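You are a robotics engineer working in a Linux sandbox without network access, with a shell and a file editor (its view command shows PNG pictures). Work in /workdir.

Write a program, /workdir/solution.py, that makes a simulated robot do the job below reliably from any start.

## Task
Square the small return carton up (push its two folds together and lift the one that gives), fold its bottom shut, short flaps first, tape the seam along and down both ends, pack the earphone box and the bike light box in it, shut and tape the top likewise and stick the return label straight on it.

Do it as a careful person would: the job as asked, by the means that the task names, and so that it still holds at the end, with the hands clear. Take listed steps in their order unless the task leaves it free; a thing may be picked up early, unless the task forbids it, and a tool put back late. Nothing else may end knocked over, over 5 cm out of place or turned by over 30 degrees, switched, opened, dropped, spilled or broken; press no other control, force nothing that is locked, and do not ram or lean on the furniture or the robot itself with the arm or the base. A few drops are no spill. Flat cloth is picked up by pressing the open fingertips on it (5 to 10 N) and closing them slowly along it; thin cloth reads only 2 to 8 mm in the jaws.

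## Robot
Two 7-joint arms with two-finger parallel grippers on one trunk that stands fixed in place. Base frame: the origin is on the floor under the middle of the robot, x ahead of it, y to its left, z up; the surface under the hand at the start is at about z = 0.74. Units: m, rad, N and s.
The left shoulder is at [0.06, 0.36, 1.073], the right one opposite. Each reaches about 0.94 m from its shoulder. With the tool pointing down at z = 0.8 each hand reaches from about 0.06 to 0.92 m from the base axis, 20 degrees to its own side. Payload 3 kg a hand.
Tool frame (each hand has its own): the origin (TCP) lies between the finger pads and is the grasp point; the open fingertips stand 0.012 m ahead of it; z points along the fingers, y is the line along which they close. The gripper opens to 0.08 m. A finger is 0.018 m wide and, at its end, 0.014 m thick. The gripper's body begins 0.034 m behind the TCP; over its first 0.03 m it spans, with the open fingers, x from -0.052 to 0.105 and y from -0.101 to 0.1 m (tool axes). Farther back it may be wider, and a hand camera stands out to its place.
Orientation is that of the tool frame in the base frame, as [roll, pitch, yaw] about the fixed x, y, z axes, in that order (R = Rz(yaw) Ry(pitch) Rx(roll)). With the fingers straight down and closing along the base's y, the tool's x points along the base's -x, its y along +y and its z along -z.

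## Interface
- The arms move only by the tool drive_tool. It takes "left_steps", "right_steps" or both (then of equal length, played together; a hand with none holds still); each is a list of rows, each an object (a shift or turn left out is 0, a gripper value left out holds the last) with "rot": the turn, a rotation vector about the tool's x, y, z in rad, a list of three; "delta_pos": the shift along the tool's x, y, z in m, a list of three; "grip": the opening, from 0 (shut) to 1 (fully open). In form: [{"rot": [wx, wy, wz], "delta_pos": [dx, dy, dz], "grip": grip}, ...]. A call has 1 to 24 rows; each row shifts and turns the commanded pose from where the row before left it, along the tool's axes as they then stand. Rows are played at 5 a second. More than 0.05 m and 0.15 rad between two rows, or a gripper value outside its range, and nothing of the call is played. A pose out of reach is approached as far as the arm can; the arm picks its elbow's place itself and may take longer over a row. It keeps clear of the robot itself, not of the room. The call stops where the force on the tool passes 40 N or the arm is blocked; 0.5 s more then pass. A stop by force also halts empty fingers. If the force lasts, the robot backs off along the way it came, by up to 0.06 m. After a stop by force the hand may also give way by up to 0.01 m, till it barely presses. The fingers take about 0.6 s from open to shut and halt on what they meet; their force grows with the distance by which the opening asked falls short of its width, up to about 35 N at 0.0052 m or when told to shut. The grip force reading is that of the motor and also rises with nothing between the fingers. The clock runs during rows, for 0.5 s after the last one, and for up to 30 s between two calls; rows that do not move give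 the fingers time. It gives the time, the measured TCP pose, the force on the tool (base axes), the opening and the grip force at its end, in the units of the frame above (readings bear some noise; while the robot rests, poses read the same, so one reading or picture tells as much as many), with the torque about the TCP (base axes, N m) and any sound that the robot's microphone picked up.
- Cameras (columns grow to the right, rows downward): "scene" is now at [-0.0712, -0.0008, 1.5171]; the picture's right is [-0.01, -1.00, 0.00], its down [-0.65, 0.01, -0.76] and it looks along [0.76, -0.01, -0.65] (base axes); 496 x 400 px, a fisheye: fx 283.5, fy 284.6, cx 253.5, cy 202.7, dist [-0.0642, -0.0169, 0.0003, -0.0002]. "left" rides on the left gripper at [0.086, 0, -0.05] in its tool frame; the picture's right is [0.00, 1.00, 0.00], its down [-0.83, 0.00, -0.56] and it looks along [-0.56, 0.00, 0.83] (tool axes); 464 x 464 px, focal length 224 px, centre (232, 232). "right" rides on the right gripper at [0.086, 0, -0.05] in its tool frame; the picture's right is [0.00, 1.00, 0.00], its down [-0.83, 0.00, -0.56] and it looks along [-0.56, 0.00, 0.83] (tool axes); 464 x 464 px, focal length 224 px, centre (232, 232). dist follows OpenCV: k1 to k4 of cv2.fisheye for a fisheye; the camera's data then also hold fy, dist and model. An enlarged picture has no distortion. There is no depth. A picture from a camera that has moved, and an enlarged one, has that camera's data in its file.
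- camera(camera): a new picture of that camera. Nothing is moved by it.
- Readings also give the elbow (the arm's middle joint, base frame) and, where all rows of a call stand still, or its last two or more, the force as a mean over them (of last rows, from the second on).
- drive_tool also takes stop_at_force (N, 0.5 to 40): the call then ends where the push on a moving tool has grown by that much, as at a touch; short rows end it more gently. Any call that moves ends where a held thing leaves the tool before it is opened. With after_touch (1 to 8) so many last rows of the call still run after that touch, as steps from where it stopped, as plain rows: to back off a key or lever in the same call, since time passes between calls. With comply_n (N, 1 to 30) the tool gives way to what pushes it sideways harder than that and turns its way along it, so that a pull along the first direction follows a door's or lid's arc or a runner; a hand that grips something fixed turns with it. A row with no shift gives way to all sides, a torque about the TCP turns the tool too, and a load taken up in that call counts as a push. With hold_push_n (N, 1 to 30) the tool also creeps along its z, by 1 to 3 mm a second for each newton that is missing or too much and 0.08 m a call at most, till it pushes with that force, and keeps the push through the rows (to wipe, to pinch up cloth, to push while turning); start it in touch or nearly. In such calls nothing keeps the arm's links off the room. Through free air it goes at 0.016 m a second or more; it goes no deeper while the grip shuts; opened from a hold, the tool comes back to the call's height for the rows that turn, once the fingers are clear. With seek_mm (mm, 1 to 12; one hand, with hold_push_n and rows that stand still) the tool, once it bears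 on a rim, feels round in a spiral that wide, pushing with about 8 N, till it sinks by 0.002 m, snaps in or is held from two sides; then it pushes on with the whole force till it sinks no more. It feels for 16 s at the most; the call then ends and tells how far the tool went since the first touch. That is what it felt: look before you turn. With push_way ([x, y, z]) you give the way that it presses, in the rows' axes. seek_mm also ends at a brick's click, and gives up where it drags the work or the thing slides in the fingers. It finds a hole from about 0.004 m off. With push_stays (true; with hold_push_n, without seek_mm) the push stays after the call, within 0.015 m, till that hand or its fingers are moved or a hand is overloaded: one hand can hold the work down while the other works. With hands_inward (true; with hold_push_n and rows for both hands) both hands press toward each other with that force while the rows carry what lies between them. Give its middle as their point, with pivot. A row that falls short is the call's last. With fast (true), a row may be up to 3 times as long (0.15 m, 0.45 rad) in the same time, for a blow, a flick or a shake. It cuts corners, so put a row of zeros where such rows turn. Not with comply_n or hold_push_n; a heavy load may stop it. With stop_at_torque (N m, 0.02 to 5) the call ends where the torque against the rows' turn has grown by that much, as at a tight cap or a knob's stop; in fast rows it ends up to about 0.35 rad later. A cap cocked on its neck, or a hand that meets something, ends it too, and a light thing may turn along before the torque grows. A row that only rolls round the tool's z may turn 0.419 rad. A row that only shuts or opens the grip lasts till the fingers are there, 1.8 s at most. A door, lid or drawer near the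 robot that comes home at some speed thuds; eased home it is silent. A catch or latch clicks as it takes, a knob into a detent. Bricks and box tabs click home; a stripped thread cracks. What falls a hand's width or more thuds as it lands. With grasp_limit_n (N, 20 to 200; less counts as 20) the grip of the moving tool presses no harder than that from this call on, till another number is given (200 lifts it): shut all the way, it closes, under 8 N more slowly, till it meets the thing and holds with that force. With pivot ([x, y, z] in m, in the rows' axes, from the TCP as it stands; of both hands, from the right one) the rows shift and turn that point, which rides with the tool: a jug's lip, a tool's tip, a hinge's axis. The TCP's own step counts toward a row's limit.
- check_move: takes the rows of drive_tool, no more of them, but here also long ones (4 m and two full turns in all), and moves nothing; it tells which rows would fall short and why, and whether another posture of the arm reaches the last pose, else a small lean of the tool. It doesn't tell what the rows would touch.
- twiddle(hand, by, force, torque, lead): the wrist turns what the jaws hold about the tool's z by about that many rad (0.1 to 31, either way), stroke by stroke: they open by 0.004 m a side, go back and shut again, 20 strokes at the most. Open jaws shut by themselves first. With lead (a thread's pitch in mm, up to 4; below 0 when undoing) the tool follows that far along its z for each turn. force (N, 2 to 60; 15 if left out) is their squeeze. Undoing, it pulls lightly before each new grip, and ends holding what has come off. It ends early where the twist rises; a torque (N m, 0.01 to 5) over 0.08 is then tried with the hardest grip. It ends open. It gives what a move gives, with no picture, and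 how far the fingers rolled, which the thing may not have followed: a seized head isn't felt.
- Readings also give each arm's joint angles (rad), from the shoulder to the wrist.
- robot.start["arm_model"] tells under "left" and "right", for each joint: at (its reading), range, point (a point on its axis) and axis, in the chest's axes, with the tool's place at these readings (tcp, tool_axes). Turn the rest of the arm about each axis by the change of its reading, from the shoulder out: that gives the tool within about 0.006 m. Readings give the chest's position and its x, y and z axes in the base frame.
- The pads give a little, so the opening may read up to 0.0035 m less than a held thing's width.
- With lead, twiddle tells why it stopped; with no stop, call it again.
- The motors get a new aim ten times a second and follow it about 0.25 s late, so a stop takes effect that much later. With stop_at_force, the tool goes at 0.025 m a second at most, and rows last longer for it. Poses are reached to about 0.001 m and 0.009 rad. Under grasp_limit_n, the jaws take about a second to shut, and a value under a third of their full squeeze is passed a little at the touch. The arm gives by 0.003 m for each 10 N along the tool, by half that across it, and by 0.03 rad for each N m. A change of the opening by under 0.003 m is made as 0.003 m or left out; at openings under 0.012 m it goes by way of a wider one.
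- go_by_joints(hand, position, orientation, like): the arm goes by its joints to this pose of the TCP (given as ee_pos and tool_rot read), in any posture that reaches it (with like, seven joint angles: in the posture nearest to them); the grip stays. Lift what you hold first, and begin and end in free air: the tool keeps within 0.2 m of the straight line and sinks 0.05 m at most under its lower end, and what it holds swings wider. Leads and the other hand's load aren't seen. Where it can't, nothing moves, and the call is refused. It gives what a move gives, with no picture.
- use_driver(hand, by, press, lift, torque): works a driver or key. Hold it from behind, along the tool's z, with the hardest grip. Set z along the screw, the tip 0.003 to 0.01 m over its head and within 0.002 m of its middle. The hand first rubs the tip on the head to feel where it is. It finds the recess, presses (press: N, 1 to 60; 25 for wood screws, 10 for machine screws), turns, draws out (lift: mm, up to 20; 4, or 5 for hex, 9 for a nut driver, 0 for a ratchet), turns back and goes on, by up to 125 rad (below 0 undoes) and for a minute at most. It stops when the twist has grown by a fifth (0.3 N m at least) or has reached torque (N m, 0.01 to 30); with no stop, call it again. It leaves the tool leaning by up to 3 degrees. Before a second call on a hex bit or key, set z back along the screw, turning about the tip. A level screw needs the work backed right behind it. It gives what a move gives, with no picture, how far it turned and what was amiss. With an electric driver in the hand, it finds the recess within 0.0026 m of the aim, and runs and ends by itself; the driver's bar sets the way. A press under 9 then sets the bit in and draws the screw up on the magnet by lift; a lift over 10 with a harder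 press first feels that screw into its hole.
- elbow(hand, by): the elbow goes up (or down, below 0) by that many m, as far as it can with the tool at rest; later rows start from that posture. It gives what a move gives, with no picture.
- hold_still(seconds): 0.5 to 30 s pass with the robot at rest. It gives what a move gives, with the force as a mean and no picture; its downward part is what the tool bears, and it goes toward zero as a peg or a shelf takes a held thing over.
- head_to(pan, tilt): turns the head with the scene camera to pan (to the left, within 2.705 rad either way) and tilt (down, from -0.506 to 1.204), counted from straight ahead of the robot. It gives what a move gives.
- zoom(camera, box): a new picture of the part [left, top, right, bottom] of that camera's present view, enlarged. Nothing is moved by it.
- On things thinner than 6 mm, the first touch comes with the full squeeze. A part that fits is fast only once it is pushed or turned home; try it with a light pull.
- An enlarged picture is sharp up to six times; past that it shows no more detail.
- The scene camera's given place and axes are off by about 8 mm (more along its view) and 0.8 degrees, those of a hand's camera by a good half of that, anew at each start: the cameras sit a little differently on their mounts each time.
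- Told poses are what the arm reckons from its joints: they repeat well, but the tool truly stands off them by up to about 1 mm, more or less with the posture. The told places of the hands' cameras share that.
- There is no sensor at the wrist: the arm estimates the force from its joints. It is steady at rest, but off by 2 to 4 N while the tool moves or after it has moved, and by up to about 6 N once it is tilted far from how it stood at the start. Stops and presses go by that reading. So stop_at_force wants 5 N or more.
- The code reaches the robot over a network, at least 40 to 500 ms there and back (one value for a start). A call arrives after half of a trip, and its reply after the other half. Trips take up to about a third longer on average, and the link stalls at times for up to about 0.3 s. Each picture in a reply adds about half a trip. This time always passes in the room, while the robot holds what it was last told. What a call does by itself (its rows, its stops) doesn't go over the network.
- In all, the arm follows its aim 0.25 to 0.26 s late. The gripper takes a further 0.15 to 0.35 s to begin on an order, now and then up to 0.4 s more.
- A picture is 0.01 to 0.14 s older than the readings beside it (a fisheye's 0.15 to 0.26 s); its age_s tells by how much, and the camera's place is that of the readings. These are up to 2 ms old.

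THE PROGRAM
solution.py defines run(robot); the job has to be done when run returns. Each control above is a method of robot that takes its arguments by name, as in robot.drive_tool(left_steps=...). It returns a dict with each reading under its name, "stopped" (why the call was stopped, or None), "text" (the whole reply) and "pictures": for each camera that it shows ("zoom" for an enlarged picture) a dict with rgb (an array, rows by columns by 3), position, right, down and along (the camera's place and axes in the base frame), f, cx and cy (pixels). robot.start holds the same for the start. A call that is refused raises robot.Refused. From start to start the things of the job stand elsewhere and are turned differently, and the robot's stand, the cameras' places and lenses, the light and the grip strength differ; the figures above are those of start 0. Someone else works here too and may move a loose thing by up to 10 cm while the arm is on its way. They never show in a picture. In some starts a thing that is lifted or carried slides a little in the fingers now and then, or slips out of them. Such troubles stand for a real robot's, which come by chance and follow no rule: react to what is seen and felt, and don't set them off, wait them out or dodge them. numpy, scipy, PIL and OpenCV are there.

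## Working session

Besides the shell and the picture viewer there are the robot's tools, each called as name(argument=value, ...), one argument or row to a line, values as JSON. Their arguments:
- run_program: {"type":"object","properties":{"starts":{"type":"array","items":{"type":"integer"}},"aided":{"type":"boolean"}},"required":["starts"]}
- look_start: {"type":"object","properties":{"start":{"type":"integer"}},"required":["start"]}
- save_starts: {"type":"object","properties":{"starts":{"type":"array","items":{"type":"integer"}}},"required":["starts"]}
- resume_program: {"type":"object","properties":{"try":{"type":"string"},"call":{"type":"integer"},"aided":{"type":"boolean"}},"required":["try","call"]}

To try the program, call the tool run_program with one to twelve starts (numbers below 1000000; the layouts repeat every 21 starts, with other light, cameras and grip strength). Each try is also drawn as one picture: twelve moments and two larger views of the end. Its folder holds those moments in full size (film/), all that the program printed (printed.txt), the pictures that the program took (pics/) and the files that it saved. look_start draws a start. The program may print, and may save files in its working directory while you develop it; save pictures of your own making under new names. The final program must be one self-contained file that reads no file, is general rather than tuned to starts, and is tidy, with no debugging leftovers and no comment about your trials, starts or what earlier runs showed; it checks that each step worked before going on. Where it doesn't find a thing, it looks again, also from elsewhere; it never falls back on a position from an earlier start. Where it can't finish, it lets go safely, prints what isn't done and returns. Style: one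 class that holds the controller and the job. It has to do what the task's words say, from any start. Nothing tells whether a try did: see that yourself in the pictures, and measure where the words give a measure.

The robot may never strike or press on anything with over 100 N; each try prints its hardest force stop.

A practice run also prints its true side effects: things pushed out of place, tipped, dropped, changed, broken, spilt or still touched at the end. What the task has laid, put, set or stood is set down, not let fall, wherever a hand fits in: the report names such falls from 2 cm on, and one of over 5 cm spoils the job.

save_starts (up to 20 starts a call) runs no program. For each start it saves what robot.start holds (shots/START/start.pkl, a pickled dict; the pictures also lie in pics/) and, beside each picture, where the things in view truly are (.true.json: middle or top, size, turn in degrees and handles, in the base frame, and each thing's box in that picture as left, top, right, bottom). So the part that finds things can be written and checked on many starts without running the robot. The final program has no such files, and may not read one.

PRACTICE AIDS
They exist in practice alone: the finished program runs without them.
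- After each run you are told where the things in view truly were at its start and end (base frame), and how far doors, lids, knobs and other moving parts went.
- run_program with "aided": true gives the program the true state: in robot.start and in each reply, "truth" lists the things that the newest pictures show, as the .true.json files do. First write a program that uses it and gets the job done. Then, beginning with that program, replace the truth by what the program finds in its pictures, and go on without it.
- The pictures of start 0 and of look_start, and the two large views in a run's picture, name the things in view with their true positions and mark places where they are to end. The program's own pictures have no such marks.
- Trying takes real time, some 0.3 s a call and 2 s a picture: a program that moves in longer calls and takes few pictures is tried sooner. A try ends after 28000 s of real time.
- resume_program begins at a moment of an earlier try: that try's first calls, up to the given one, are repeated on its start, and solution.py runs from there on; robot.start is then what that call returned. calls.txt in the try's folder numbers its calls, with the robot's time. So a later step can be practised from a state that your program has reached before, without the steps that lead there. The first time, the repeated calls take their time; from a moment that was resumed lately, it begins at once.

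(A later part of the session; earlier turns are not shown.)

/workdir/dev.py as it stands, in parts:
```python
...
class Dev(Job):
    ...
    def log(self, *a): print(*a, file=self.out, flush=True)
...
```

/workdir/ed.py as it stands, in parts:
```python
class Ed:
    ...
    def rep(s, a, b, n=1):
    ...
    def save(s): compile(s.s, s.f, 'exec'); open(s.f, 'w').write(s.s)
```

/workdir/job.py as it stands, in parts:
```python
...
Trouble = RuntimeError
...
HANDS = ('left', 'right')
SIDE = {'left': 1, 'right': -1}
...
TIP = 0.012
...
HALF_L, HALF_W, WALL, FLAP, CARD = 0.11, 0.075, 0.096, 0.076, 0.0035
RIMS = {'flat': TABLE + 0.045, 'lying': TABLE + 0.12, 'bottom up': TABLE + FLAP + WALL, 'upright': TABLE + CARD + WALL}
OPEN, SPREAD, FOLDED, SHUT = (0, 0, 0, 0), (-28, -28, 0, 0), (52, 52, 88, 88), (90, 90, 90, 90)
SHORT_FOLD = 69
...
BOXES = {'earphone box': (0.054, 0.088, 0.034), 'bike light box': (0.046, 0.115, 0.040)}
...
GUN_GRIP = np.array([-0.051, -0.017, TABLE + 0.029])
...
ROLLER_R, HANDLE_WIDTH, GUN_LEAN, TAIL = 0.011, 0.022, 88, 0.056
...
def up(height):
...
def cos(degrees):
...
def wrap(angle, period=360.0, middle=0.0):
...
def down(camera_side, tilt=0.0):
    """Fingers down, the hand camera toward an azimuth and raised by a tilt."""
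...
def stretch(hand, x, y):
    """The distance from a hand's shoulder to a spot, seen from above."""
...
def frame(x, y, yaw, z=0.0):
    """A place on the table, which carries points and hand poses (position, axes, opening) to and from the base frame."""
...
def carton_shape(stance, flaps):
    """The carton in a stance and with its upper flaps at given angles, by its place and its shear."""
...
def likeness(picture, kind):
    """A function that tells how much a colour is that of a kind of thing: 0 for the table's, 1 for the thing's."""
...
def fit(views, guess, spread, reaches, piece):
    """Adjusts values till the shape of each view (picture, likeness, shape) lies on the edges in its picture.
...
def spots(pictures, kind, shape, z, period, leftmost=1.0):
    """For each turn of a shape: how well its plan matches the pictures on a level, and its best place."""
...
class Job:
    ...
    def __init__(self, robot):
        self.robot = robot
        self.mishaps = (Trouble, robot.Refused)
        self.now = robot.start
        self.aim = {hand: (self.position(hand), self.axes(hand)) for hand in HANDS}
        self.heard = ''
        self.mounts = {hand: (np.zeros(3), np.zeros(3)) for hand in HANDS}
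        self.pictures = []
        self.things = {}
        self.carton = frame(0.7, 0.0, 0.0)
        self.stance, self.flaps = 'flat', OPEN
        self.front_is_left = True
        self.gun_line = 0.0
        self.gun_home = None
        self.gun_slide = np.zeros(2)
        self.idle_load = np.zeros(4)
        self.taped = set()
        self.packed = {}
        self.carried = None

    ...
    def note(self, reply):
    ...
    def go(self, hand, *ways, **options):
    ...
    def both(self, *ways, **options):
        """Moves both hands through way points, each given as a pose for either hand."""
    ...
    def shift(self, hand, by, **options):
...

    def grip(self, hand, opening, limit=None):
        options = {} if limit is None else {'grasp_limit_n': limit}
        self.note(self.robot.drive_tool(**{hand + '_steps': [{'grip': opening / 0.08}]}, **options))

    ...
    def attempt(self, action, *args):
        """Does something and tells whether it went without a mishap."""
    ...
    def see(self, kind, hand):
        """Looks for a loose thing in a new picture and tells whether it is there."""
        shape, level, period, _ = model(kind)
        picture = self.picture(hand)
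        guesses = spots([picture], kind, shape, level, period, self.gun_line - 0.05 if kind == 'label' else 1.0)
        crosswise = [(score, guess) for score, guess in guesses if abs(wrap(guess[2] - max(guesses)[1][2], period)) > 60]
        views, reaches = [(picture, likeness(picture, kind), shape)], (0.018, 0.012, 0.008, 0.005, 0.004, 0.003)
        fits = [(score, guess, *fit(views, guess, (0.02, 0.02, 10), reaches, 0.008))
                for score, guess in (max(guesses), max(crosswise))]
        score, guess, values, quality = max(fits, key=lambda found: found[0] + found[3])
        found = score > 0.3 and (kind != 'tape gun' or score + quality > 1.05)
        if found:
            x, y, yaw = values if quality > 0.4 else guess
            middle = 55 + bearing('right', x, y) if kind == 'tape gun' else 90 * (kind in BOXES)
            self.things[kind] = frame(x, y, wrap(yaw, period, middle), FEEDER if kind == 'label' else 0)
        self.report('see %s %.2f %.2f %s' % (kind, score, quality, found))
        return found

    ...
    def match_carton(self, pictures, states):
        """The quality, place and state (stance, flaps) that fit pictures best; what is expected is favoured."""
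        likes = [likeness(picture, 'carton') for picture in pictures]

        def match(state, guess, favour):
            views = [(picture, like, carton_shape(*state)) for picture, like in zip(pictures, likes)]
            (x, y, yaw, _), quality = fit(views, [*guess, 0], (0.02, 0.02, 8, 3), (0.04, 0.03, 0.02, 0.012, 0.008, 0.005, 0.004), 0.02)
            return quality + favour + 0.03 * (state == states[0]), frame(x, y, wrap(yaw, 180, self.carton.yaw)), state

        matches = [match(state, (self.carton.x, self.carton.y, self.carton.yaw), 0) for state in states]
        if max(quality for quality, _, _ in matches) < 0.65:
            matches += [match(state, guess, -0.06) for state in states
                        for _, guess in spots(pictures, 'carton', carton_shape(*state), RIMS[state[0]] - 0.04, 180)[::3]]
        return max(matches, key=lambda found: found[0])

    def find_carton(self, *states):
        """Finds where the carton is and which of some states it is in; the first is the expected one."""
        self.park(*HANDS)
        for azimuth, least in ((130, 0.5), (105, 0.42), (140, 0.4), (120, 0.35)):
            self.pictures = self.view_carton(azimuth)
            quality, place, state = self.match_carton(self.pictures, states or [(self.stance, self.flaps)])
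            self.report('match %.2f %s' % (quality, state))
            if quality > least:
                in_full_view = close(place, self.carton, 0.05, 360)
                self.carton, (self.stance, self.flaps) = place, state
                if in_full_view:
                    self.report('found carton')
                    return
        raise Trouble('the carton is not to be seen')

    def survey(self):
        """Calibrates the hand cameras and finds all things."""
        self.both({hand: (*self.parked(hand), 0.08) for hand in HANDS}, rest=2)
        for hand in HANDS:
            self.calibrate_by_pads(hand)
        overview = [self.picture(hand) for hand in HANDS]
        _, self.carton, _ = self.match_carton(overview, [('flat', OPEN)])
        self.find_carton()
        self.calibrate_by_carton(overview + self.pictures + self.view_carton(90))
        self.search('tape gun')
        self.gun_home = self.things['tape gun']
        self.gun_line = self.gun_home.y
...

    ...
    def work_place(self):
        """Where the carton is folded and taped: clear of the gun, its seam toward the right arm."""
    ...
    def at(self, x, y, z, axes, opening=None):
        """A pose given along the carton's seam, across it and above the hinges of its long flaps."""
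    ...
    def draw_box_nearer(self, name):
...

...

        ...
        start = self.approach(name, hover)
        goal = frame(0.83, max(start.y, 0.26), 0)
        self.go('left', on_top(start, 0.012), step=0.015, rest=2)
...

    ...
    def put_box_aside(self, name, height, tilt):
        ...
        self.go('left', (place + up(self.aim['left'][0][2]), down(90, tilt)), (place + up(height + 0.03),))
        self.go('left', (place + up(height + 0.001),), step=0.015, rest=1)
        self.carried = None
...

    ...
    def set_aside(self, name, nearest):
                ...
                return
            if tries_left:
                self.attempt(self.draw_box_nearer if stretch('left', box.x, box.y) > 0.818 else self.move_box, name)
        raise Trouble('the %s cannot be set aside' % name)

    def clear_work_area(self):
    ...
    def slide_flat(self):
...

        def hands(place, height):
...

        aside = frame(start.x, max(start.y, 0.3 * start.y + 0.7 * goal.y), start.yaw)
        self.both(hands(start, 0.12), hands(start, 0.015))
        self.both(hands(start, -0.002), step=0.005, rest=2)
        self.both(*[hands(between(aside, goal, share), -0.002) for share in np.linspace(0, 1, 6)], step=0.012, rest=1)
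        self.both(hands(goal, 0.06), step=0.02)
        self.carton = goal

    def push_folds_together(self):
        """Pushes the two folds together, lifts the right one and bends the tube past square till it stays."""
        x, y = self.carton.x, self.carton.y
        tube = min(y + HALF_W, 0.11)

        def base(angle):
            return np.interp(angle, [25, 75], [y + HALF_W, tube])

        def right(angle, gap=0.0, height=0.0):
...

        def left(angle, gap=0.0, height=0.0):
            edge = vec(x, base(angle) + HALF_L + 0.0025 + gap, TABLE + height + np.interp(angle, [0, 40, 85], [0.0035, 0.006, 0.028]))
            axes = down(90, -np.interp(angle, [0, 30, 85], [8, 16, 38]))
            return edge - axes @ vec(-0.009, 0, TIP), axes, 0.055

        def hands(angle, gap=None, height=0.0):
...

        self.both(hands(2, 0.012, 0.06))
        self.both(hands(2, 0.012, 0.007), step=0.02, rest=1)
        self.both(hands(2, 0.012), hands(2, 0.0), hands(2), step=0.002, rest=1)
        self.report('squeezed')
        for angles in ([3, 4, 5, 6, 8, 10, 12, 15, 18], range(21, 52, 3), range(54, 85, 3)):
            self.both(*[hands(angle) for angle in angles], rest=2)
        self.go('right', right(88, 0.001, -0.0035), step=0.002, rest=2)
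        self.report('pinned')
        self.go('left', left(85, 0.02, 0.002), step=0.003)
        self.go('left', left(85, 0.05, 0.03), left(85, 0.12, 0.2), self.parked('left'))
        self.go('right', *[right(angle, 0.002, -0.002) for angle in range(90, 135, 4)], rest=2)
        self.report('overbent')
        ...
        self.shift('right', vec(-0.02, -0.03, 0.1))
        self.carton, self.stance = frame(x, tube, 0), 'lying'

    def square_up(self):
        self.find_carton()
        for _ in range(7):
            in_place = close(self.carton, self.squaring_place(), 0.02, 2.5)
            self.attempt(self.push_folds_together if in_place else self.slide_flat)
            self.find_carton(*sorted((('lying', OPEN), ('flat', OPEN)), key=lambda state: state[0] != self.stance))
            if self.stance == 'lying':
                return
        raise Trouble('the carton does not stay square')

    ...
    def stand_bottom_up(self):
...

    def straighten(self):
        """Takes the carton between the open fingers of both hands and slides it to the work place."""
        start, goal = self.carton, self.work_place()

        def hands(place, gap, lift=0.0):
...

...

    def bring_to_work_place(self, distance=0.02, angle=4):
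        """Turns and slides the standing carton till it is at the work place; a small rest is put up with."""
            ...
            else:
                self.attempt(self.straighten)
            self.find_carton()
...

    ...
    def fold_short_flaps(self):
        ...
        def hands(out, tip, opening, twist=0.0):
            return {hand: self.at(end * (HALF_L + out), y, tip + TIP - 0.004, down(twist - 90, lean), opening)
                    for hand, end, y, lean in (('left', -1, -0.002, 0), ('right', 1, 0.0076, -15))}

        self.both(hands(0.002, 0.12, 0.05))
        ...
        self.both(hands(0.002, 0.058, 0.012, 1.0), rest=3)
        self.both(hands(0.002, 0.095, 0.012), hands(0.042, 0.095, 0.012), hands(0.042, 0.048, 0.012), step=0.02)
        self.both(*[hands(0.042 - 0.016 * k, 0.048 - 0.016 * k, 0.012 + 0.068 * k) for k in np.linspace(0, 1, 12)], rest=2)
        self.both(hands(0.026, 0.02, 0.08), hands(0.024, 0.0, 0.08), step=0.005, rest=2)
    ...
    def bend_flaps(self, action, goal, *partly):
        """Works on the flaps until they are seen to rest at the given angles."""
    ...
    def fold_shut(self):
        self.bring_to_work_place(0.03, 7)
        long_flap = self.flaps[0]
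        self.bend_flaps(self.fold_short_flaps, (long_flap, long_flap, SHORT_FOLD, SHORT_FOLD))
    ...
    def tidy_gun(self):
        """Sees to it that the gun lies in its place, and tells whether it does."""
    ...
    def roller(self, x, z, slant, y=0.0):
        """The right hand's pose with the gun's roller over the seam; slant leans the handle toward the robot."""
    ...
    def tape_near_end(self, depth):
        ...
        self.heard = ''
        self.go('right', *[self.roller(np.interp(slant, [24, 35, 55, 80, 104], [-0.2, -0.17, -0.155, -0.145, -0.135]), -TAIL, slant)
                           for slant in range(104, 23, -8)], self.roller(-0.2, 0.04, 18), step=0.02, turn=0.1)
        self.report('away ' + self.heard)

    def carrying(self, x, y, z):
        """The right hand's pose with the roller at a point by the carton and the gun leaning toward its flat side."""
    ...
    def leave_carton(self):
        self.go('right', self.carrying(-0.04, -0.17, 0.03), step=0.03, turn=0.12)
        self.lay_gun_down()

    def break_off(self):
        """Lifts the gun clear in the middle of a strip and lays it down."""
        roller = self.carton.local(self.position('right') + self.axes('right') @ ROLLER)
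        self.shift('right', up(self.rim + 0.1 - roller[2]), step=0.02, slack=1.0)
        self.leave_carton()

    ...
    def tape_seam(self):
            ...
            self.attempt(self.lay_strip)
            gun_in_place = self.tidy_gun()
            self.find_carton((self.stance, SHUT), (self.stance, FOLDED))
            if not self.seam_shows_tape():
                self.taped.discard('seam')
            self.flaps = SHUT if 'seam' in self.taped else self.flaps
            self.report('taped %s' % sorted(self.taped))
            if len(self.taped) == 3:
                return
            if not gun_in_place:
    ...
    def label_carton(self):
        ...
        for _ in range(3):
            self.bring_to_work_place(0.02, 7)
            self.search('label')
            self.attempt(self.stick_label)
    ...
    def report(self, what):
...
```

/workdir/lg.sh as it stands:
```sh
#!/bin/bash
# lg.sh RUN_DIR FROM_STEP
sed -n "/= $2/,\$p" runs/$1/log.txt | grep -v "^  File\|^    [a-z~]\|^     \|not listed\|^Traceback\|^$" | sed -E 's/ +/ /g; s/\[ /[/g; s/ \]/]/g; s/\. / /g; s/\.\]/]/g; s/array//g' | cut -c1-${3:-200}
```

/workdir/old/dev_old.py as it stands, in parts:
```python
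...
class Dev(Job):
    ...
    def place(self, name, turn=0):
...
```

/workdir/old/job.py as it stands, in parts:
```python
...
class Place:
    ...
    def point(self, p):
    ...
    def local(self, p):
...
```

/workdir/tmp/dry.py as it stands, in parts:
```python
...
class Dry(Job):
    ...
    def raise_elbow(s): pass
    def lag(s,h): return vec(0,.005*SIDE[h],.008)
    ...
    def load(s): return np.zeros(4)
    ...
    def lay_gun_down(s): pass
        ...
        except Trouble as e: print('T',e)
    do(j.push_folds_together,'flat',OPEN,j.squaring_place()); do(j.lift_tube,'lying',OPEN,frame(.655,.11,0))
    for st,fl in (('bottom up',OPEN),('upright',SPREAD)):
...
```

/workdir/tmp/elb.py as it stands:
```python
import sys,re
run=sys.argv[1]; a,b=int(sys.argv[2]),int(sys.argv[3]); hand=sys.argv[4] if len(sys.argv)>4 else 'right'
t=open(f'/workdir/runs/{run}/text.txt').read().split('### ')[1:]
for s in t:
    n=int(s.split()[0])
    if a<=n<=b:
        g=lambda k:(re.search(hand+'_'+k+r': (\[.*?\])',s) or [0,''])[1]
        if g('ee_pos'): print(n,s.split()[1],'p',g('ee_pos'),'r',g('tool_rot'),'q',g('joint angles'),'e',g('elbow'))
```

```bash
cd /workdir && cp job.py tmp/job_065.py && cat ed.py && python3 - <<'E'
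from ed import Ed
e=Ed('job.py')
# elbow
e.rep('''    def grip(self, hand, opening, limit=None):''','''    def raise_elbow(self):
        """Keeps the right elbow from swinging out toward the wall."""
        self.note(self.robot.elbow(hand='right', by=0.15))

    def grip(self, hand, opening, limit=None):''')
e.rep('''        self.go('right', *[self.roller(np.interp(slant, [24, 35, 55, 80, 104], [-0.2, -0.17, -0.155, -0.145, -0.135]), -TAIL, slant)
                           for slant in range(104, 23, -8)], self.roller(-0.2, 0.04, 18), step=0.02, turn=0.1)
        self.report('away ' + self.heard)
''','''        away = [self.roller(np.interp(slant, [24, 35, 55, 80, 104], [-0.2, -0.17, -0.155, -0.145, -0.135]), -TAIL, slant)
                for slant in range(104, 23, -8)] + [self.roller(-0.2, 0.04, 18)]
        for first in range(0, len(away), 4):
            self.go('right', *away[first:first + 4], step=0.02, turn=0.1)
            self.raise_elbow()
        self.report('away ' + self.heard)
''')
e.rep('''        self.go('right', self.carrying(-0.04, -0.17, 0.03), step=0.03, turn=0.12)
        self.lay_gun_down()
''','''        self.go('right', self.carrying(-0.04, -0.17, 0.03), step=0.03, turn=0.12)
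        self.raise_elbow()
        self.lay_gun_down()
''')
e.rep('''        self.shift('right', up(self.rim + 0.1 - roller[2]), step=0.02, slack=1.0)
''','''        for _ in range(2):
            self.shift('right', up(self.rim + 0.1 - roller[2]) / 2, step=0.02, slack=1.0)
            self.raise_elbow()
''')
# short flaps
e.rep('''            return {hand: self.at(end * (HALF_L + out), y, tip + TIP - 0.004, down(twist - 90, lean), opening)
                    for hand, end, y, lean in (('left', -1, -0.002, 0), ('right', 1, 0.0076, -15))}
''','''            far_lean = -15 - np.interp(out, [0.026, 0.038], [0, 10]) - np.interp(tip, [0.06, 0.09], [0, 8])
            return {hand: self.at(end * (HALF_L + out), y, tip + TIP - 0.004, down(twist - 90, lean), opening)
                    for hand, end, y, lean in (('left', -1, -0.002, 0), ('right', 1, 0.0076, far_lean))}
''')
e.rep('''hands(0.002, 0.095, 0.012), hands(0.042, 0.095, 0.012), hands(0.042, 0.048, 0.012), step=0.02)
        self.both(*[hands(0.042 - 0.016 * k,''','''hands(0.002, 0.092, 0.012), hands(0.036, 0.092, 0.012), hands(0.04, 0.048, 0.012), step=0.02)
        self.both(*[hands(0.04 - 0.014 * k,''')
e.rep("self.bring_to_work_place(0.03, 7)\n        long_flap","self.bring_to_work_place(0.02, 7)\n        long_flap")
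# see
e.rep('''        crosswise = [(score, guess) for score, guess in guesses if abs(wrap(guess[2] - max(guesses)[1][2], period)) > 60]
        views, reaches = [(picture, likeness(picture, kind), shape)], (0.018, 0.012, 0.008, 0.005, 0.004, 0.003)
        fits = [(score, guess, *fit(views, guess, (0.02, 0.02, 10), reaches, 0.008))
                for score, guess in (max(guesses), max(crosswise))]
''','''        best, known = max(guesses), self.things.get(kind)
        rivals = [best, max((score, guess) for score, guess in guesses if abs(wrap(guess[2] - best[1][2], period)) > 60)]
        if known:
            rivals.append((best[0] - 0.15, (known.x, known.y, known.yaw)))
        views, reaches = [(picture, likeness(picture, kind), shape)], (0.018, 0.012, 0.008, 0.005, 0.004, 0.003)
        fits = [(score, guess, *fit(views, guess, (0.02, 0.02, 10), reaches, 0.008)) for score, guess in rivals]
''')
e.rep("found = score > 0.3 and (kind != 'tape gun' or score + quality > 1.05)","found = score > 0.3 and (kind in BOXES or score + quality > 1.05)")
# shear
e.rep('''        """The quality, place and state (stance, flaps) that fit pictures best; what is expected is favoured."""''','''        """The quality, place, shear and state (stance, flaps) that fit pictures best; what is expected is favoured."""''')
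e.rep('''            (x, y, yaw, _), quality = fit(views, [*guess, 0], (0.02, 0.02, 8, 3), (0.04, 0.03, 0.02, 0.012, 0.008, 0.005, 0.004), 0.02)
            return quality + favour + 0.03 * (state == states[0]), frame(x, y, wrap(yaw, 180, self.carton.yaw)), state

        matches = [match(state, (self.carton.x, self.carton.y, self.carton.yaw), 0) for state in states]
        if max(quality for quality, _, _ in matches) < 0.65:
            matches += [match(state, guess, -0.06) for state in states
                        for _, guess in spots(pictures, 'carton', carton_shape(*state), RIMS[state[0]] - 0.04, 180)[::3]]
''','''            (x, y, yaw, shear), quality = fit(views, guess, (0.02, 0.02, 8, 3), (0.04, 0.03, 0.02, 0.012, 0.008, 0.005, 0.004), 0.02)
            return quality + favour + 0.03 * (state == states[0]), frame(x, y, wrap(yaw, 180, self.carton.yaw)), shear, state

        def places(state, shear):
            return spots(pictures, 'carton', lambda *place: carton_shape(*state)(*place, shear), RIMS[state[0]] - 0.04, 180)[::3]

        forms = [(state, shear) for state in states for shear in ((0, -45, -80) if state[0] == 'lying' else (0,))]
        matches = [match(state, (self.carton.x, self.carton.y, self.carton.yaw, shear), 0) for state, shear in forms]
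        if max(found[0] for found in matches) < 0.65:
            matches += [match(state, (*place, shear), -0.06) for state, shear in forms for _, place in places(state, shear)]
''')
e.rep("quality, place, state = self.match_carton(","quality, place, shear, state = self.match_carton(")
e.rep("self.report('match %.2f %s' % (quality, state))","self.report('match %.2f %.1f %s' % (quality, shear, state))")
e.rep("self.carton, (self.stance, self.flaps) = place, state","self.carton, self.shear, (self.stance, self.flaps) = place, shear, state")
e.rep("_, self.carton, _ = self.match_carton(overview, [('flat', OPEN)])","self.carton = self.match_carton(overview, [('flat', OPEN)])[1]")
e.rep("self.stance, self.flaps = 'flat', OPEN\n        self.front","self.stance, self.flaps, self.shear = 'flat', OPEN, 0.0\n        self.front")
# squaring
e.rep('''        x, y = self.carton.x, self.carton.y
        tube = min(y + HALF_W, 0.11)

        def base(angle):
            return np.interp(angle, [25, 75], [y + HALF_W, tube])
''','''        first = 2 if self.stance == 'flat' else max(2, 89 + self.shear)
        x, y = self.carton.x, self.carton.y + HALF_W * cos(first)
        tube = min(y, 0.11)

        def base(angle):
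            return np.interp(angle, [max(first, 15), max(first + 6, 48)], [y, tube])
''')
e.rep("axes = down(90, -np.interp(angle, [0, 30, 85], [8, 16, 38]))","axes = down(90, -np.interp(angle, [0, 45, 85], [8, 10, 38]))")
e.rep('''        self.both(hands(2, 0.012, 0.06))
        self.both(hands(2, 0.012, 0.007), step=0.02, rest=1)
        self.both(hands(2, 0.012), hands(2, 0.0), hands(2), step=0.002, rest=1)
        self.report('squeezed')
        for angles in ([3, 4, 5, 6, 8, 10, 12, 15, 18], range(21, 52, 3), range(54, 85, 3)):
            self.both(*[hands(angle) for angle in angles], rest=2)
        self.go('right', right(88, 0.001, -0.0035), step=0.002, rest=2)
        self.report('pinned')
''','''        self.both(hands(first, 0.012, 0.06))
        self.both(hands(first, 0.012, 0.007), step=0.02, rest=1)
        self.both(hands(first, 0.012), hands(first, 0.0), hands(first), step=0.002, rest=1)
        self.report('squeezed')
        self.stance = 'lying'
        for angles in ([3, 4, 5, 6, 8, 10, 12, 15, 18], range(21, 52, 3), range(54, 85, 3)):
            self.both(*[hands(max(angle, first)) for angle in angles], rest=2)
        self.go('right', right(88, 0.001, -0.0065), step=0.002, rest=2)
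        self.report('pinned')
        if self.lag('right')[2] < 0.003:
            raise Trouble('the fold has slipped from the fingers')
''')
e.rep('''        self.go('right', *[right(angle, 0.002, -0.002) for angle in range(90, 135, 4)], rest=2)''','''        self.go('right', *[right(angle, 0.002, np.interp(angle, [106, 126], [-0.0065, -0.003])) for angle in range(90, 135, 4)], rest=2)''')
e.rep("self.carton, self.stance = frame(x, tube, 0), 'lying'","self.carton = frame(x, tube, 0)")
e.rep('''        for _ in range(7):
            in_place''','''        for _ in range(10):
            in_place''')
e.rep('''            self.find_carton(*sorted((('lying', OPEN), ('flat', OPEN)), key=lambda state: state[0] != self.stance))
            if self.stance == 'lying':
                return
''','''            self.find_carton()
            if self.stance == 'lying' and self.shear > -10:
                return
''')
e.rep("self.both(hands(start, 0.12), hands(start, 0.015))","self.both(hands(start, 0.17), hands(start, 0.015))")
e.rep("self.both(hands(goal, 0.06), step=0.02)\n        self.carton = goal","self.both(hands(goal, 0.08), step=0.02)\n        self.carton = goal")
# boxes
e.rep("goal = frame(0.83, max(start.y, 0.26), 0)","goal = frame(0.82, max(start.y, 0.26), 0)")
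e.rep("stretch('left', box.x, box.y) > 0.818","stretch('left', box.x, box.y) > 0.803")
e.rep("self.go('left', (place + up(height + 0.001),), step=0.015, rest=1)","self.go('left', (place + up(height + 0.003),), step=0.015, rest=1)")
# room for the palm
e.rep('''    def straighten(self):
        """Takes the carton between the open fingers of both hands and slides it to the work place."""
        start, goal = self.carton, self.work_place()
''','''    def slide_carton(self, goal):
        """Takes the standing carton between the open fingers of both hands and slides it to a place."""
        start = self.carton
''')
e.rep("self.attempt(self.straighten)","self.attempt(self.slide_carton, goal)")
e.rep('''            if tries_left:
                self.attempt(self.slide_gun, self.gun_home)
''','''            handle = self.carton.local(self.things['tape gun'].point(GUN_GRIP))
            if abs(handle[0]) < HALF_L + 0.1 and -HALF_W - 0.12 < handle[1] < 0 and self.carton.y < self.work_place().y + 0.08:
                self.attempt(self.slide_carton, frame(self.carton.x, self.work_place().y + 0.1, self.carton.yaw))
                self.find_carton()
            if tries_left:
                self.attempt(self.slide_gun, self.gun_home)
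''')
e.rep('''            gun_in_place = self.tidy_gun()
            self.find_carton((self.stance, SHUT), (self.stance, FOLDED))
''','''            self.find_carton((self.stance, SHUT), (self.stance, FOLDED))
''')
e.rep('''            self.report('taped %s' % sorted(self.taped))
''','''            self.report('taped %s' % sorted(self.taped))
            gun_in_place = self.tidy_gun()
''')
e.save()
E
python3 tmp/lint.py; sed -i 's/do(j.push_folds_together/j.shear=0; do(j.push_folds_together/' tmp/dry.py; python3 tmp/dry.py; grep -n "straighten" job.py dev.py
```

```text
class Ed:
    def __init__(s, f='/workdir/job.py'): s.f = f; s.s = open(f).read()
    def rep(s, a, b, n=1):
        assert s.s.count(a) == n, (a, s.s.count(a)); s.s = s.s.replace(a, b)
    def cut(s, a, b, new):
        assert s.s.count(a) == 1, (a, s.s.count(a)); i = s.s.index(a); j = s.s.index(b, i); s.s = s.s[:i] + new + s.s[j:]
    def save(s): compile(s.s, s.f, 'exec'); open(s.f, 'w').write(s.s)
missing attrs set() unused {'set_down', 'run', '__init__'}
unused globals {'run'}
long lines [803, 888]
-0.129 0 0
    ('lift_tube', 'right') 0.699 844 [0.677 0.11  0.989]
    ('fold_short_flaps', 'right') 0.704 951 [0.761 0.071 0.952]
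    ('push_round', 'right') 0.696 890 [0.754 0.014 1.   ]
-0.129 0.02 0.01
    ('lift_tube', 'right') 0.699 844 [0.677 0.11  0.989]
    ('fold_short_flaps', 'right') 0.726 951 [0.781 0.081 0.952]
    ('push_round', 'right') 0.718 890 [0.774 0.024 1.   ]
-0.26 0 0
-0.26 0.03 0
    ('fold_short_flaps', 'right') 0.691 951 [ 0.802 -0.035  0.952]
-0.347 0.03 -0.01
```

```bash
cd /workdir && python3 - <<'E'
import glob,re,pickle,sys
sys.path.insert(0,'.')
from job import *
for d in sorted(glob.glob('runs/065_start*')):
    out=[]
    for n in ('stand','fold1','tape1','turn','pack','fold2','tape2'):
        try: s=pickle.load(open(f'{d}/after_{n}.pkl','rb'))
        except: continue
        y=np.clip(s['gun_line']+.22,0,.09); w=(.64-.15*y,y,-18+75*y); c=s['carton']
        out.append('%s(%.0f %.0f %.1f)'%(n,(c[0]-w[0])*1e3,(c[1]-w[1])*1e3,c[2]-w[2]))
    print(d[9:],*out)
E
python3 - <<'E'
import sys; sys.path.insert(0,'/workdir')
from ed import Ed
e=Ed()
e.rep("far_lean = -15 - np.interp(out, [0.026, 0.038], [0, 10])","far_lean = -np.interp(out, [0.002, 0.024, 0.038], [15, 21, 25])")
e.rep("self.bring_to_work_place(0.02, 7)\n        long_flap","self.bring_to_work_place(0.016, 7)\n        long_flap")
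e.save()
E
cd /workdir; python3 tmp/dry.py; sed -n '803p;888p' job.py
```

```text
start1 stand(7 -1 0.4) fold1(-4 -2 1.5)
start10 stand(7 -1 -0.0) fold1(-0 3 -1.2) tape1(2 6 -0.3) turn(5 0 0.1) pack(5 2 0.4) fold2(-6 4 -3.3) tape2(-2 5 -2.7)
start13 stand(6 -1 0.1) fold1(2 3 0.7) tape1(6 -1 1.0) turn(-1 2 0.2) pack(-0 2 0.4) fold2(-4 1 -2.5) tape2(-3 2 -2.3)
start16 stand(7 -2 0.3) fold1(6 -5 2.2) tape1(-1 2 0.6) turn(3 1 0.1) pack(3 3 0.5) fold2(0 3 -0.6) tape2(4 8 0.1)
start19 stand(6 -0 0.3) fold1(4 7 1.7) tape1(7 11 -0.8) turn(-2 3 -1.4) pack(-1 4 -1.3) fold2(-3 4 -3.0) tape2(-3 11 -1.8)
start2 stand(7 -1 0.4) fold1(7 4 2.3) tape1(10 3 3.7) turn(3 1 0.5) pack(3 2 0.7) fold2(1 2 -0.8) tape2(2 2 -0.4)
start3 stand(5 0 0.6) fold1(5 6 2.1) tape1(15 -4 1.9) turn(3 2 0.0) pack(4 4 0.4) fold2(-0 5 -0.5)
start4 stand(7 -0 0.4)
start5 stand(6 -0 0.5) fold1(5 6 2.4) tape1(8 5 4.0) turn(2 1 0.5) pack(2 2 0.8) fold2(-4 2 -1.6) tape2(-2 2 -1.1)
start6 stand(5 1 0.7) fold1(2 7 2.3) tape1(-0 12 -1.0) turn(1 2 0.4) pack(2 3 0.8) fold2(-2 5 -0.9) tape2(-6 12 -1.5)
start7
start8 stand(6 -3 0.3) fold1(4 1 1.5) tape1(6 2 2.6) turn(2 1 0.3) pack(3 3 0.5) fold2(1 2 -0.6) tape2(3 1 -0.2)
-0.129 0 0
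    ('lift_tube', 'right') 0.699 844 [0.677 0.11  0.989]
    ('fold_short_flaps', 'right') 0.695 951 [0.775 0.068 0.968]
    ('push_round', 'right') 0.696 890 [0.754 0.014 1.   ]
-0.129 0.02 0.01
    ('lift_tube', 'right') 0.699 844 [0.677 0.11  0.989]
    ('fold_short_flaps', 'right') 0.717 950 [0.795 0.078 0.968]
    ('push_round', 'right') 0.718 890 [0.774 0.024 1.   ]
-0.26 0 0
-0.26 0.03 0
-0.347 0.03 -0.01
        self.go('right', *[right(angle, 0.002, np.interp(angle, [106, 126], [-0.0065, -0.003])) for angle in range(90, 135, 4)], rest=2)
            return {hand: (place.point(SIDE[hand] * (spot + outward * (finger + gap))), down(90 * SIDE[hand], -10), 0.0) for hand in HANDS}
```

```bash
cd /workdir && python3 - <<'E'
from ed import Ed
e=Ed()
e.rep("frame(goal.x, goal.y, goal.yaw - 90)","frame(goal.x - 0.006, goal.y, goal.yaw - 90)")
e.rep('''        self.go('right', *[right(angle, 0.002, np.interp(angle, [106, 126], [-0.0065, -0.003])) for angle in range(90, 135, 4)], rest=2)''',
'''        self.go('right', *[right(angle, 0.002, np.interp(angle, [106, 126], [-0.0065, -0.003]))
                           for angle in range(90, 135, 4)], rest=2)''')
e.rep('''            return {hand: (place.point(SIDE[hand] * (spot + outward * (finger + gap))), down(90 * SIDE[hand], -10), 0.0) for hand in HANDS}
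''','''            return {hand: (place.point(side * (spot + outward * (finger + gap))), down(90 * side, -10), 0.0)
                    for hand, side in SIDE.items()}
''')
e.rep("self.both(hands(0, 0.012, 0.1))","self.both(hands(0, 0.012, 0.07))")
e.rep("hands(angle, 0.012, 0.1), step=0.015)","hands(angle, 0.012, 0.07), step=0.015)")
e.save()
E
cat mk2.py; grep "=====" runs/065_start1/log.txt; python3 mk2.py tape1 tape1 runs/065_start1/after_fold1.pkl
```

```text
import sys, pickle, re
first, last = sys.argv[1:3]
s = open('job.py').read() + open('dev.py').read().replace("FIRST, LAST = 'survey', 'label'", f"FIRST, LAST = {first!r}, {last!r}")
if len(sys.argv) > 3:
    b = open(sys.argv[3], 'rb').read(); s = s.replace('STATE = None', 'STATE = %r' % b); print('resume at call', pickle.loads(b)['calls'])
import os
if os.environ.get('X'): s += open(os.environ['X']).read()
open('solution.py', 'w').write(s); compile(s, 'solution.py', 'exec')
===== survey call 0 clock 0.0
===== clear call 23 clock 30.7
===== square call 46 clock 65.7
===== stand call 80 clock 156.8
===== fold1 call 97 clock 193.6
===== tape1 call 136 clock 287.7
resume at call 136
```

resume_program(
  try="065_start1",
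  call=136,
  aided=true,
)

```text
start 1: the program ran to its end; ended at 449 s after 68 calls; force stops 0; side effects: none; picture: runs/066_start1/film.png
truly, at the start (base frame, m): small return carton middle [0.658, 0.227, 0.742], turned -62.0 degrees; earphone box middle [0.612, 0.441, 0.757], turned 65.0 degrees; small return carton inside top [0.621, 0.207, 0.818], turned -62.0 degrees; bike light box middle [0.643, 0.555, 0.76], turned -48.0 degrees; return label middle [0.635, -0.325, 0.815], turned -113.0 degrees; small return carton back bottom flap middle [0.653, 0.055, 0.751], turned to 0.0 degrees (shut 90.0, open 0.0); small return carton left bottom flap middle [0.569, 0.219, 0.748], turned to 0.0 degrees (shut 90.0, open 0.0); small return carton left wall middle [0.642, 0.258, 0.748], turned to 2.0 degrees (shut 90.0, open 0.0); small return carton front bottom flap middle [0.582, 0.187, 0.742], turned to 0.0 degrees (shut 90.0, open 0.0); small return carton back wall middle [0.729, 0.095, 0.751], turned to 178.0 degrees (shut 90.0, open 0.0); small return carton left top flap middle [0.714, 0.297, 0.748], turned to 0.0 degrees (shut 90.0, open 0.0); small return carton back top flap middle [0.805, 0.136, 0.751], turned to 0.0 degrees (shut 90.0, open 0.0); small return carton front top flap middle [0.734, 0.268, 0.742], turned to 0.0 degrees (shut 90.0, open 0.0)
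truly, at the end (base frame, m): small return carton middle [0.644, 0.138, 0.864], turned 170.0 degrees; earphone box middle [0.76, 0.499, 0.757], turned 0.0 degrees; small return carton inside top [0.631, 0.062, 0.906], turned 170.0 degrees; bike light box middle [0.643, 0.555, 0.76], turned -48.0 degrees; return label middle [0.635, -0.325, 0.815], turned -113.0 degrees; small return carton front bottom flap middle [0.637, 0.1, 0.912], turned to 90.3 degrees (shut 90.0, open 0.0); small return carton right bottom flap middle [0.555, 0.075, 0.908], turned to 89.9 degrees (shut 90.0, open 0.0); small return carton back bottom flap middle [0.617, 0.025, 0.912], turned to 90.2 degrees (shut 90.0, open 0.0); small return carton right wall middle [0.517, 0.083, 0.864], turned to 87.5 degrees (shut 90.0, open 0.0); small return carton left bottom flap middle [0.7, 0.051, 0.908], turned to 89.9 degrees (shut 90.0, open 0.0); small return carton back wall middle [0.61, -0.012, 0.864], turned to 92.5 degrees (shut 90.0, open 0.0); small return carton front top flap middle [0.644, 0.136, 0.778], turned to 2.0 degrees (shut 90.0, open 0.0); small return carton right top flap middle [0.517, 0.083, 0.782], turned to 0.0 degrees (shut 90.0, open 0.0); label feeder middle [0.665, -0.338, 0.777], turned -113.0 degrees
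truly, parts that move: small return carton back bottom flap turns from 90 (shut) to 0 (open) degrees: 0 at the start, -2.2 to 90.3 on the way, 90.2 at the end; small return carton left bottom flap turns from 90 (shut) to 0 (open) degrees: 0 at the start, 0 to 123.6 on the way, 89.9 at the end; small return carton left wall turns from 90 (shut) to 0 (open) degrees: 2 at the start, 2 to 135 on the way, 87.5 at the end; small return carton front bottom flap turns from 90 (shut) to 0 (open) degrees: 0 at the start, 0 to 90.3 on the way, 90.3 at the end; small return carton back wall turns from 90 (shut) to 0 (open) degrees: 178 at the start, 45 to 178 on the way, 92.5 at the end; small return carton left top flap turns from 90 (shut) to 0 (open) degrees: 0 at the start, 0 to 0 on the way, -0 at the end; small return carton back top flap turns from 90 (shut) to 0 (open) degrees: 0 at the start, -0.2 to 1.2 on the way, 1 at the end; small return carton front top flap turns from 90 (shut) to 0 (open) degrees: 0 at the start, 0 to 2.7 on the way, 2 at the end
DONE up to tape1
```

```bash
cd /workdir && ./lg.sh 066_start1 tape1 200 | grep -v "roll\|press" | head -30; n=$(grep "away" runs/066_start1/log.txt | head -1 | sed -E 's/.*#([0-9]+).*/\1/'); python3 tmp/elb.py 066_start1 $((n-7)) $((n+7)) | cut -c1-200; grep -A6 "elbow {" runs/066_start1/text.txt | head -12 | cut -c1-260
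```

```text
===== tape1 call 137 clock 288.9
 > give_gun_room #137
[296 #140] see tape gun 0.66 1.00 True: (0.799 -0.153 -9.1) d[-0 -0.1] -0.9 tilt 0 z 0.769
 > lay_strip #140
[309 #145] see tape gun 0.65 1.00 True: (0.799 -0.153 -9.1) d[-0 -0.1] -0.9 tilt 0 z 0.769
[315 #147] gun gripped: l e[2.9 -0.4 6.8] F[-2 -1 14] w79.0 r e[0.2 0.2 -1] F[-2 -1 -1] w22.0 grip 44.8 0.0
[322 #150] gun slide [-1.5 -0.9 -5] 0.96:
 !! 184 right hand out of reach, approached as far as the arm can: row 1
 !! 186 right hand out of reach, approached as far as the arm can: row 1
 !! 188 right hand out of reach, approached as far as the arm can: row 1
[416 #188] away heard: snap: l e[3 0.5 5.7] F[3 2 14] w80.0 r e[-0.4 -2.1 -1] F[-4 -2 -4] w22.0
 !! 190 right hand out of reach, approached as far as the arm can: row 1
[423 #192] gun slide [-1.2 -0.7 -6.8] 0.96:
[430 #194] gun back: l e[2.9 0.4 5.7] F[3 1 14] w80.0 r e[0.7 -0 0.3] F[-1 1 0] w22.0
[441 #200] match 0.95 2.3 ('bottom up', (90, 90, 90, 90)):
[441 #200] found carton: (0.629 0.064 -10.1) | bb=90.2 fb=90.3 lb=89.9 lw=87.5 rb=89.9 | d[-1.7 -1.7] -0.3
[441 #200] taped ['far end', 'near end', 'seam']:
 > search ('tape gun',) #200
[446 #203] see tape gun 0.57 0.93 True: (0.799 -0.152 -9.2)
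elbow (-0.3961, 148)
END 448.8 5.634574671
181 drive_tool p [0.3137, 0.1278, 0.8645] r [1.574, 0.246, 2.962] q [0.101, 0.649, 0.73, 2.484, 2.489, 1.201, -2.061] e [0.2929, -0.2811, 1.2881]
182 drive_tool p [0.3137, 0.1286, 0.8416] r [1.574, 0.249, 2.966] q [0.133, 0.724, 0.682, 2.449, 2.457, 1.218, -2.096] e [0.308, -0.2751, 1.2669]
183 drive_tool p [0.3044, 0.1297, 0.9215] r [1.566, -0.171, 2.956] q [-0.075, 0.518, 0.96, 2.553, 2.564, 1.124, -1.606] e [0.2619, -0.307, 1.3239]
184 elbow p [0.3046, 0.1305, 0.9218] r [1.569, -0.175, 2.957] q [0.386, 0.326, 0.552, 2.576, 2.646, 1.243, -1.41] e [0.1991, -0.2569, 1.35]
185 drive_tool p [0.3511, 0.1204, 1.0074] r [1.557, -0.73, 2.965] q [0.283, 0.075, 0.599, 2.56, 2.569, 1.112, -0.606] e [0.135, -0.29, 1.3831]
186 elbow p [0.3512, 0.1203, 1.0073] r [1.557, -0.73, 2.965] q [0.283, 0.075, 0.597, 2.56, 2.569, 1.112, -0.606] e [0.135, -0.29, 1.3831]
187 drive_tool p [0.4034, 0.1103, 1.1428] r [1.517, -1.25, 3.002] q [0.257, -0.194, 0.543, 2.445, 2.396, 0.946, 0.305] e [0.057, -0.317, 1.3968]
188 elbow p [0.4034, 0.1098, 1.1433] r [1.515, -1.256, 3.003] q [0.257, -0.195, 0.541, 2.447, 2.396, 0.946, 0.312] e [0.057, -0.317, 1.3968]
189 drive_tool p [0.535, -0.0254, 1.1211] r [2.52, -1.117, 2.22] q [0.052, -0.056, 0.323, 2.246, 1.496, 1.056, 0.77] e [0.119, -0.331, 1.393]
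190 elbow p [0.5349, -0.0253, 1.1211] r [2.52, -1.117, 2.222] q [0.052, -0.056, 0.323, 2.248, 1.496, 1.056, 0.77] e [0.119, -0.331, 1.393]
191 drive_tool p [0.7627, -0.1572, 0.9692] r [2.52, -1.117, 2.22] q [-0.075, 0.73, 0.164, 1.501, 1.223, 1.236, 0.712] e [0.3311, -0.3669, 1.2549]
193 drive_tool p [0.6943, -0.133, 0.8828] r [2.735, -0.607, 2.711] q [0.127, 0.75, 0.065, 1.492, 0.672, 1.239, 0.403] e [0.3329, -0.319, 1.248]
194 drive_tool p [0.7467, -0.1618, 0.7681] r [3.14, -0.007, 2.981] q [0.412, 0.941, -0.164, 1.442, 0.195, 0.78, 0.337] e [0.343, -0.2511, 1.1929]
195 drive_tool p [0.747, -0.1616, 0.7684] r [3.14, -0.01, 2.979] q [0.41, 0.942, -0.162, 1.438, 0.195, 0.785, 0.337] e [0.3441, -0.2509, 1.193]
### 184 elbow {'hand': 'right', 'by': 0.15} 
 clock: 408.5
left_ee_pos: [0.6761, 0.1485, 0.8893]
left_tool_rot: [-2.251, 0.002, 2.953]
left_ft_force: [3.8, 0.5, 13.9]
left_torque: [-0.38, 0.07, 0.23]
left_grip_width: 0.08
--
### 186 elbow {'hand': 'right', 'by': 0.15} 
 clock: 412.1
left_ee_pos: [0.6761, 0.1485, 0.8893]
left_tool_rot: [-2.251, 0.002, 2.953]
```

```bash
cd /workdir && cat > x_sq.py <<'E'


class Abort(Dev):
    n = 0
    def report(self, what):
        super().report(what)
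        if what == 'pinned' and self.n < self.aborts:
            self.n += 1
            raise Trouble('forced')


def run(robot):
    d = Abort(robot); d.survey(); d.clear_work_area()
    d.aborts = int(d.gun_line * 1000) % 3
    d.log('aborts', d.aborts)
    d.square_up(); d.stand_bottom_up(); d.bring_to_work_place(0.016, 7)
    d.bend_flaps(d.fold_short_flaps, (0, 0, SHORT_FOLD, SHORT_FOLD))
E
X=x_sq.py python3 mk2.py survey label
```

```text
(no output)
```

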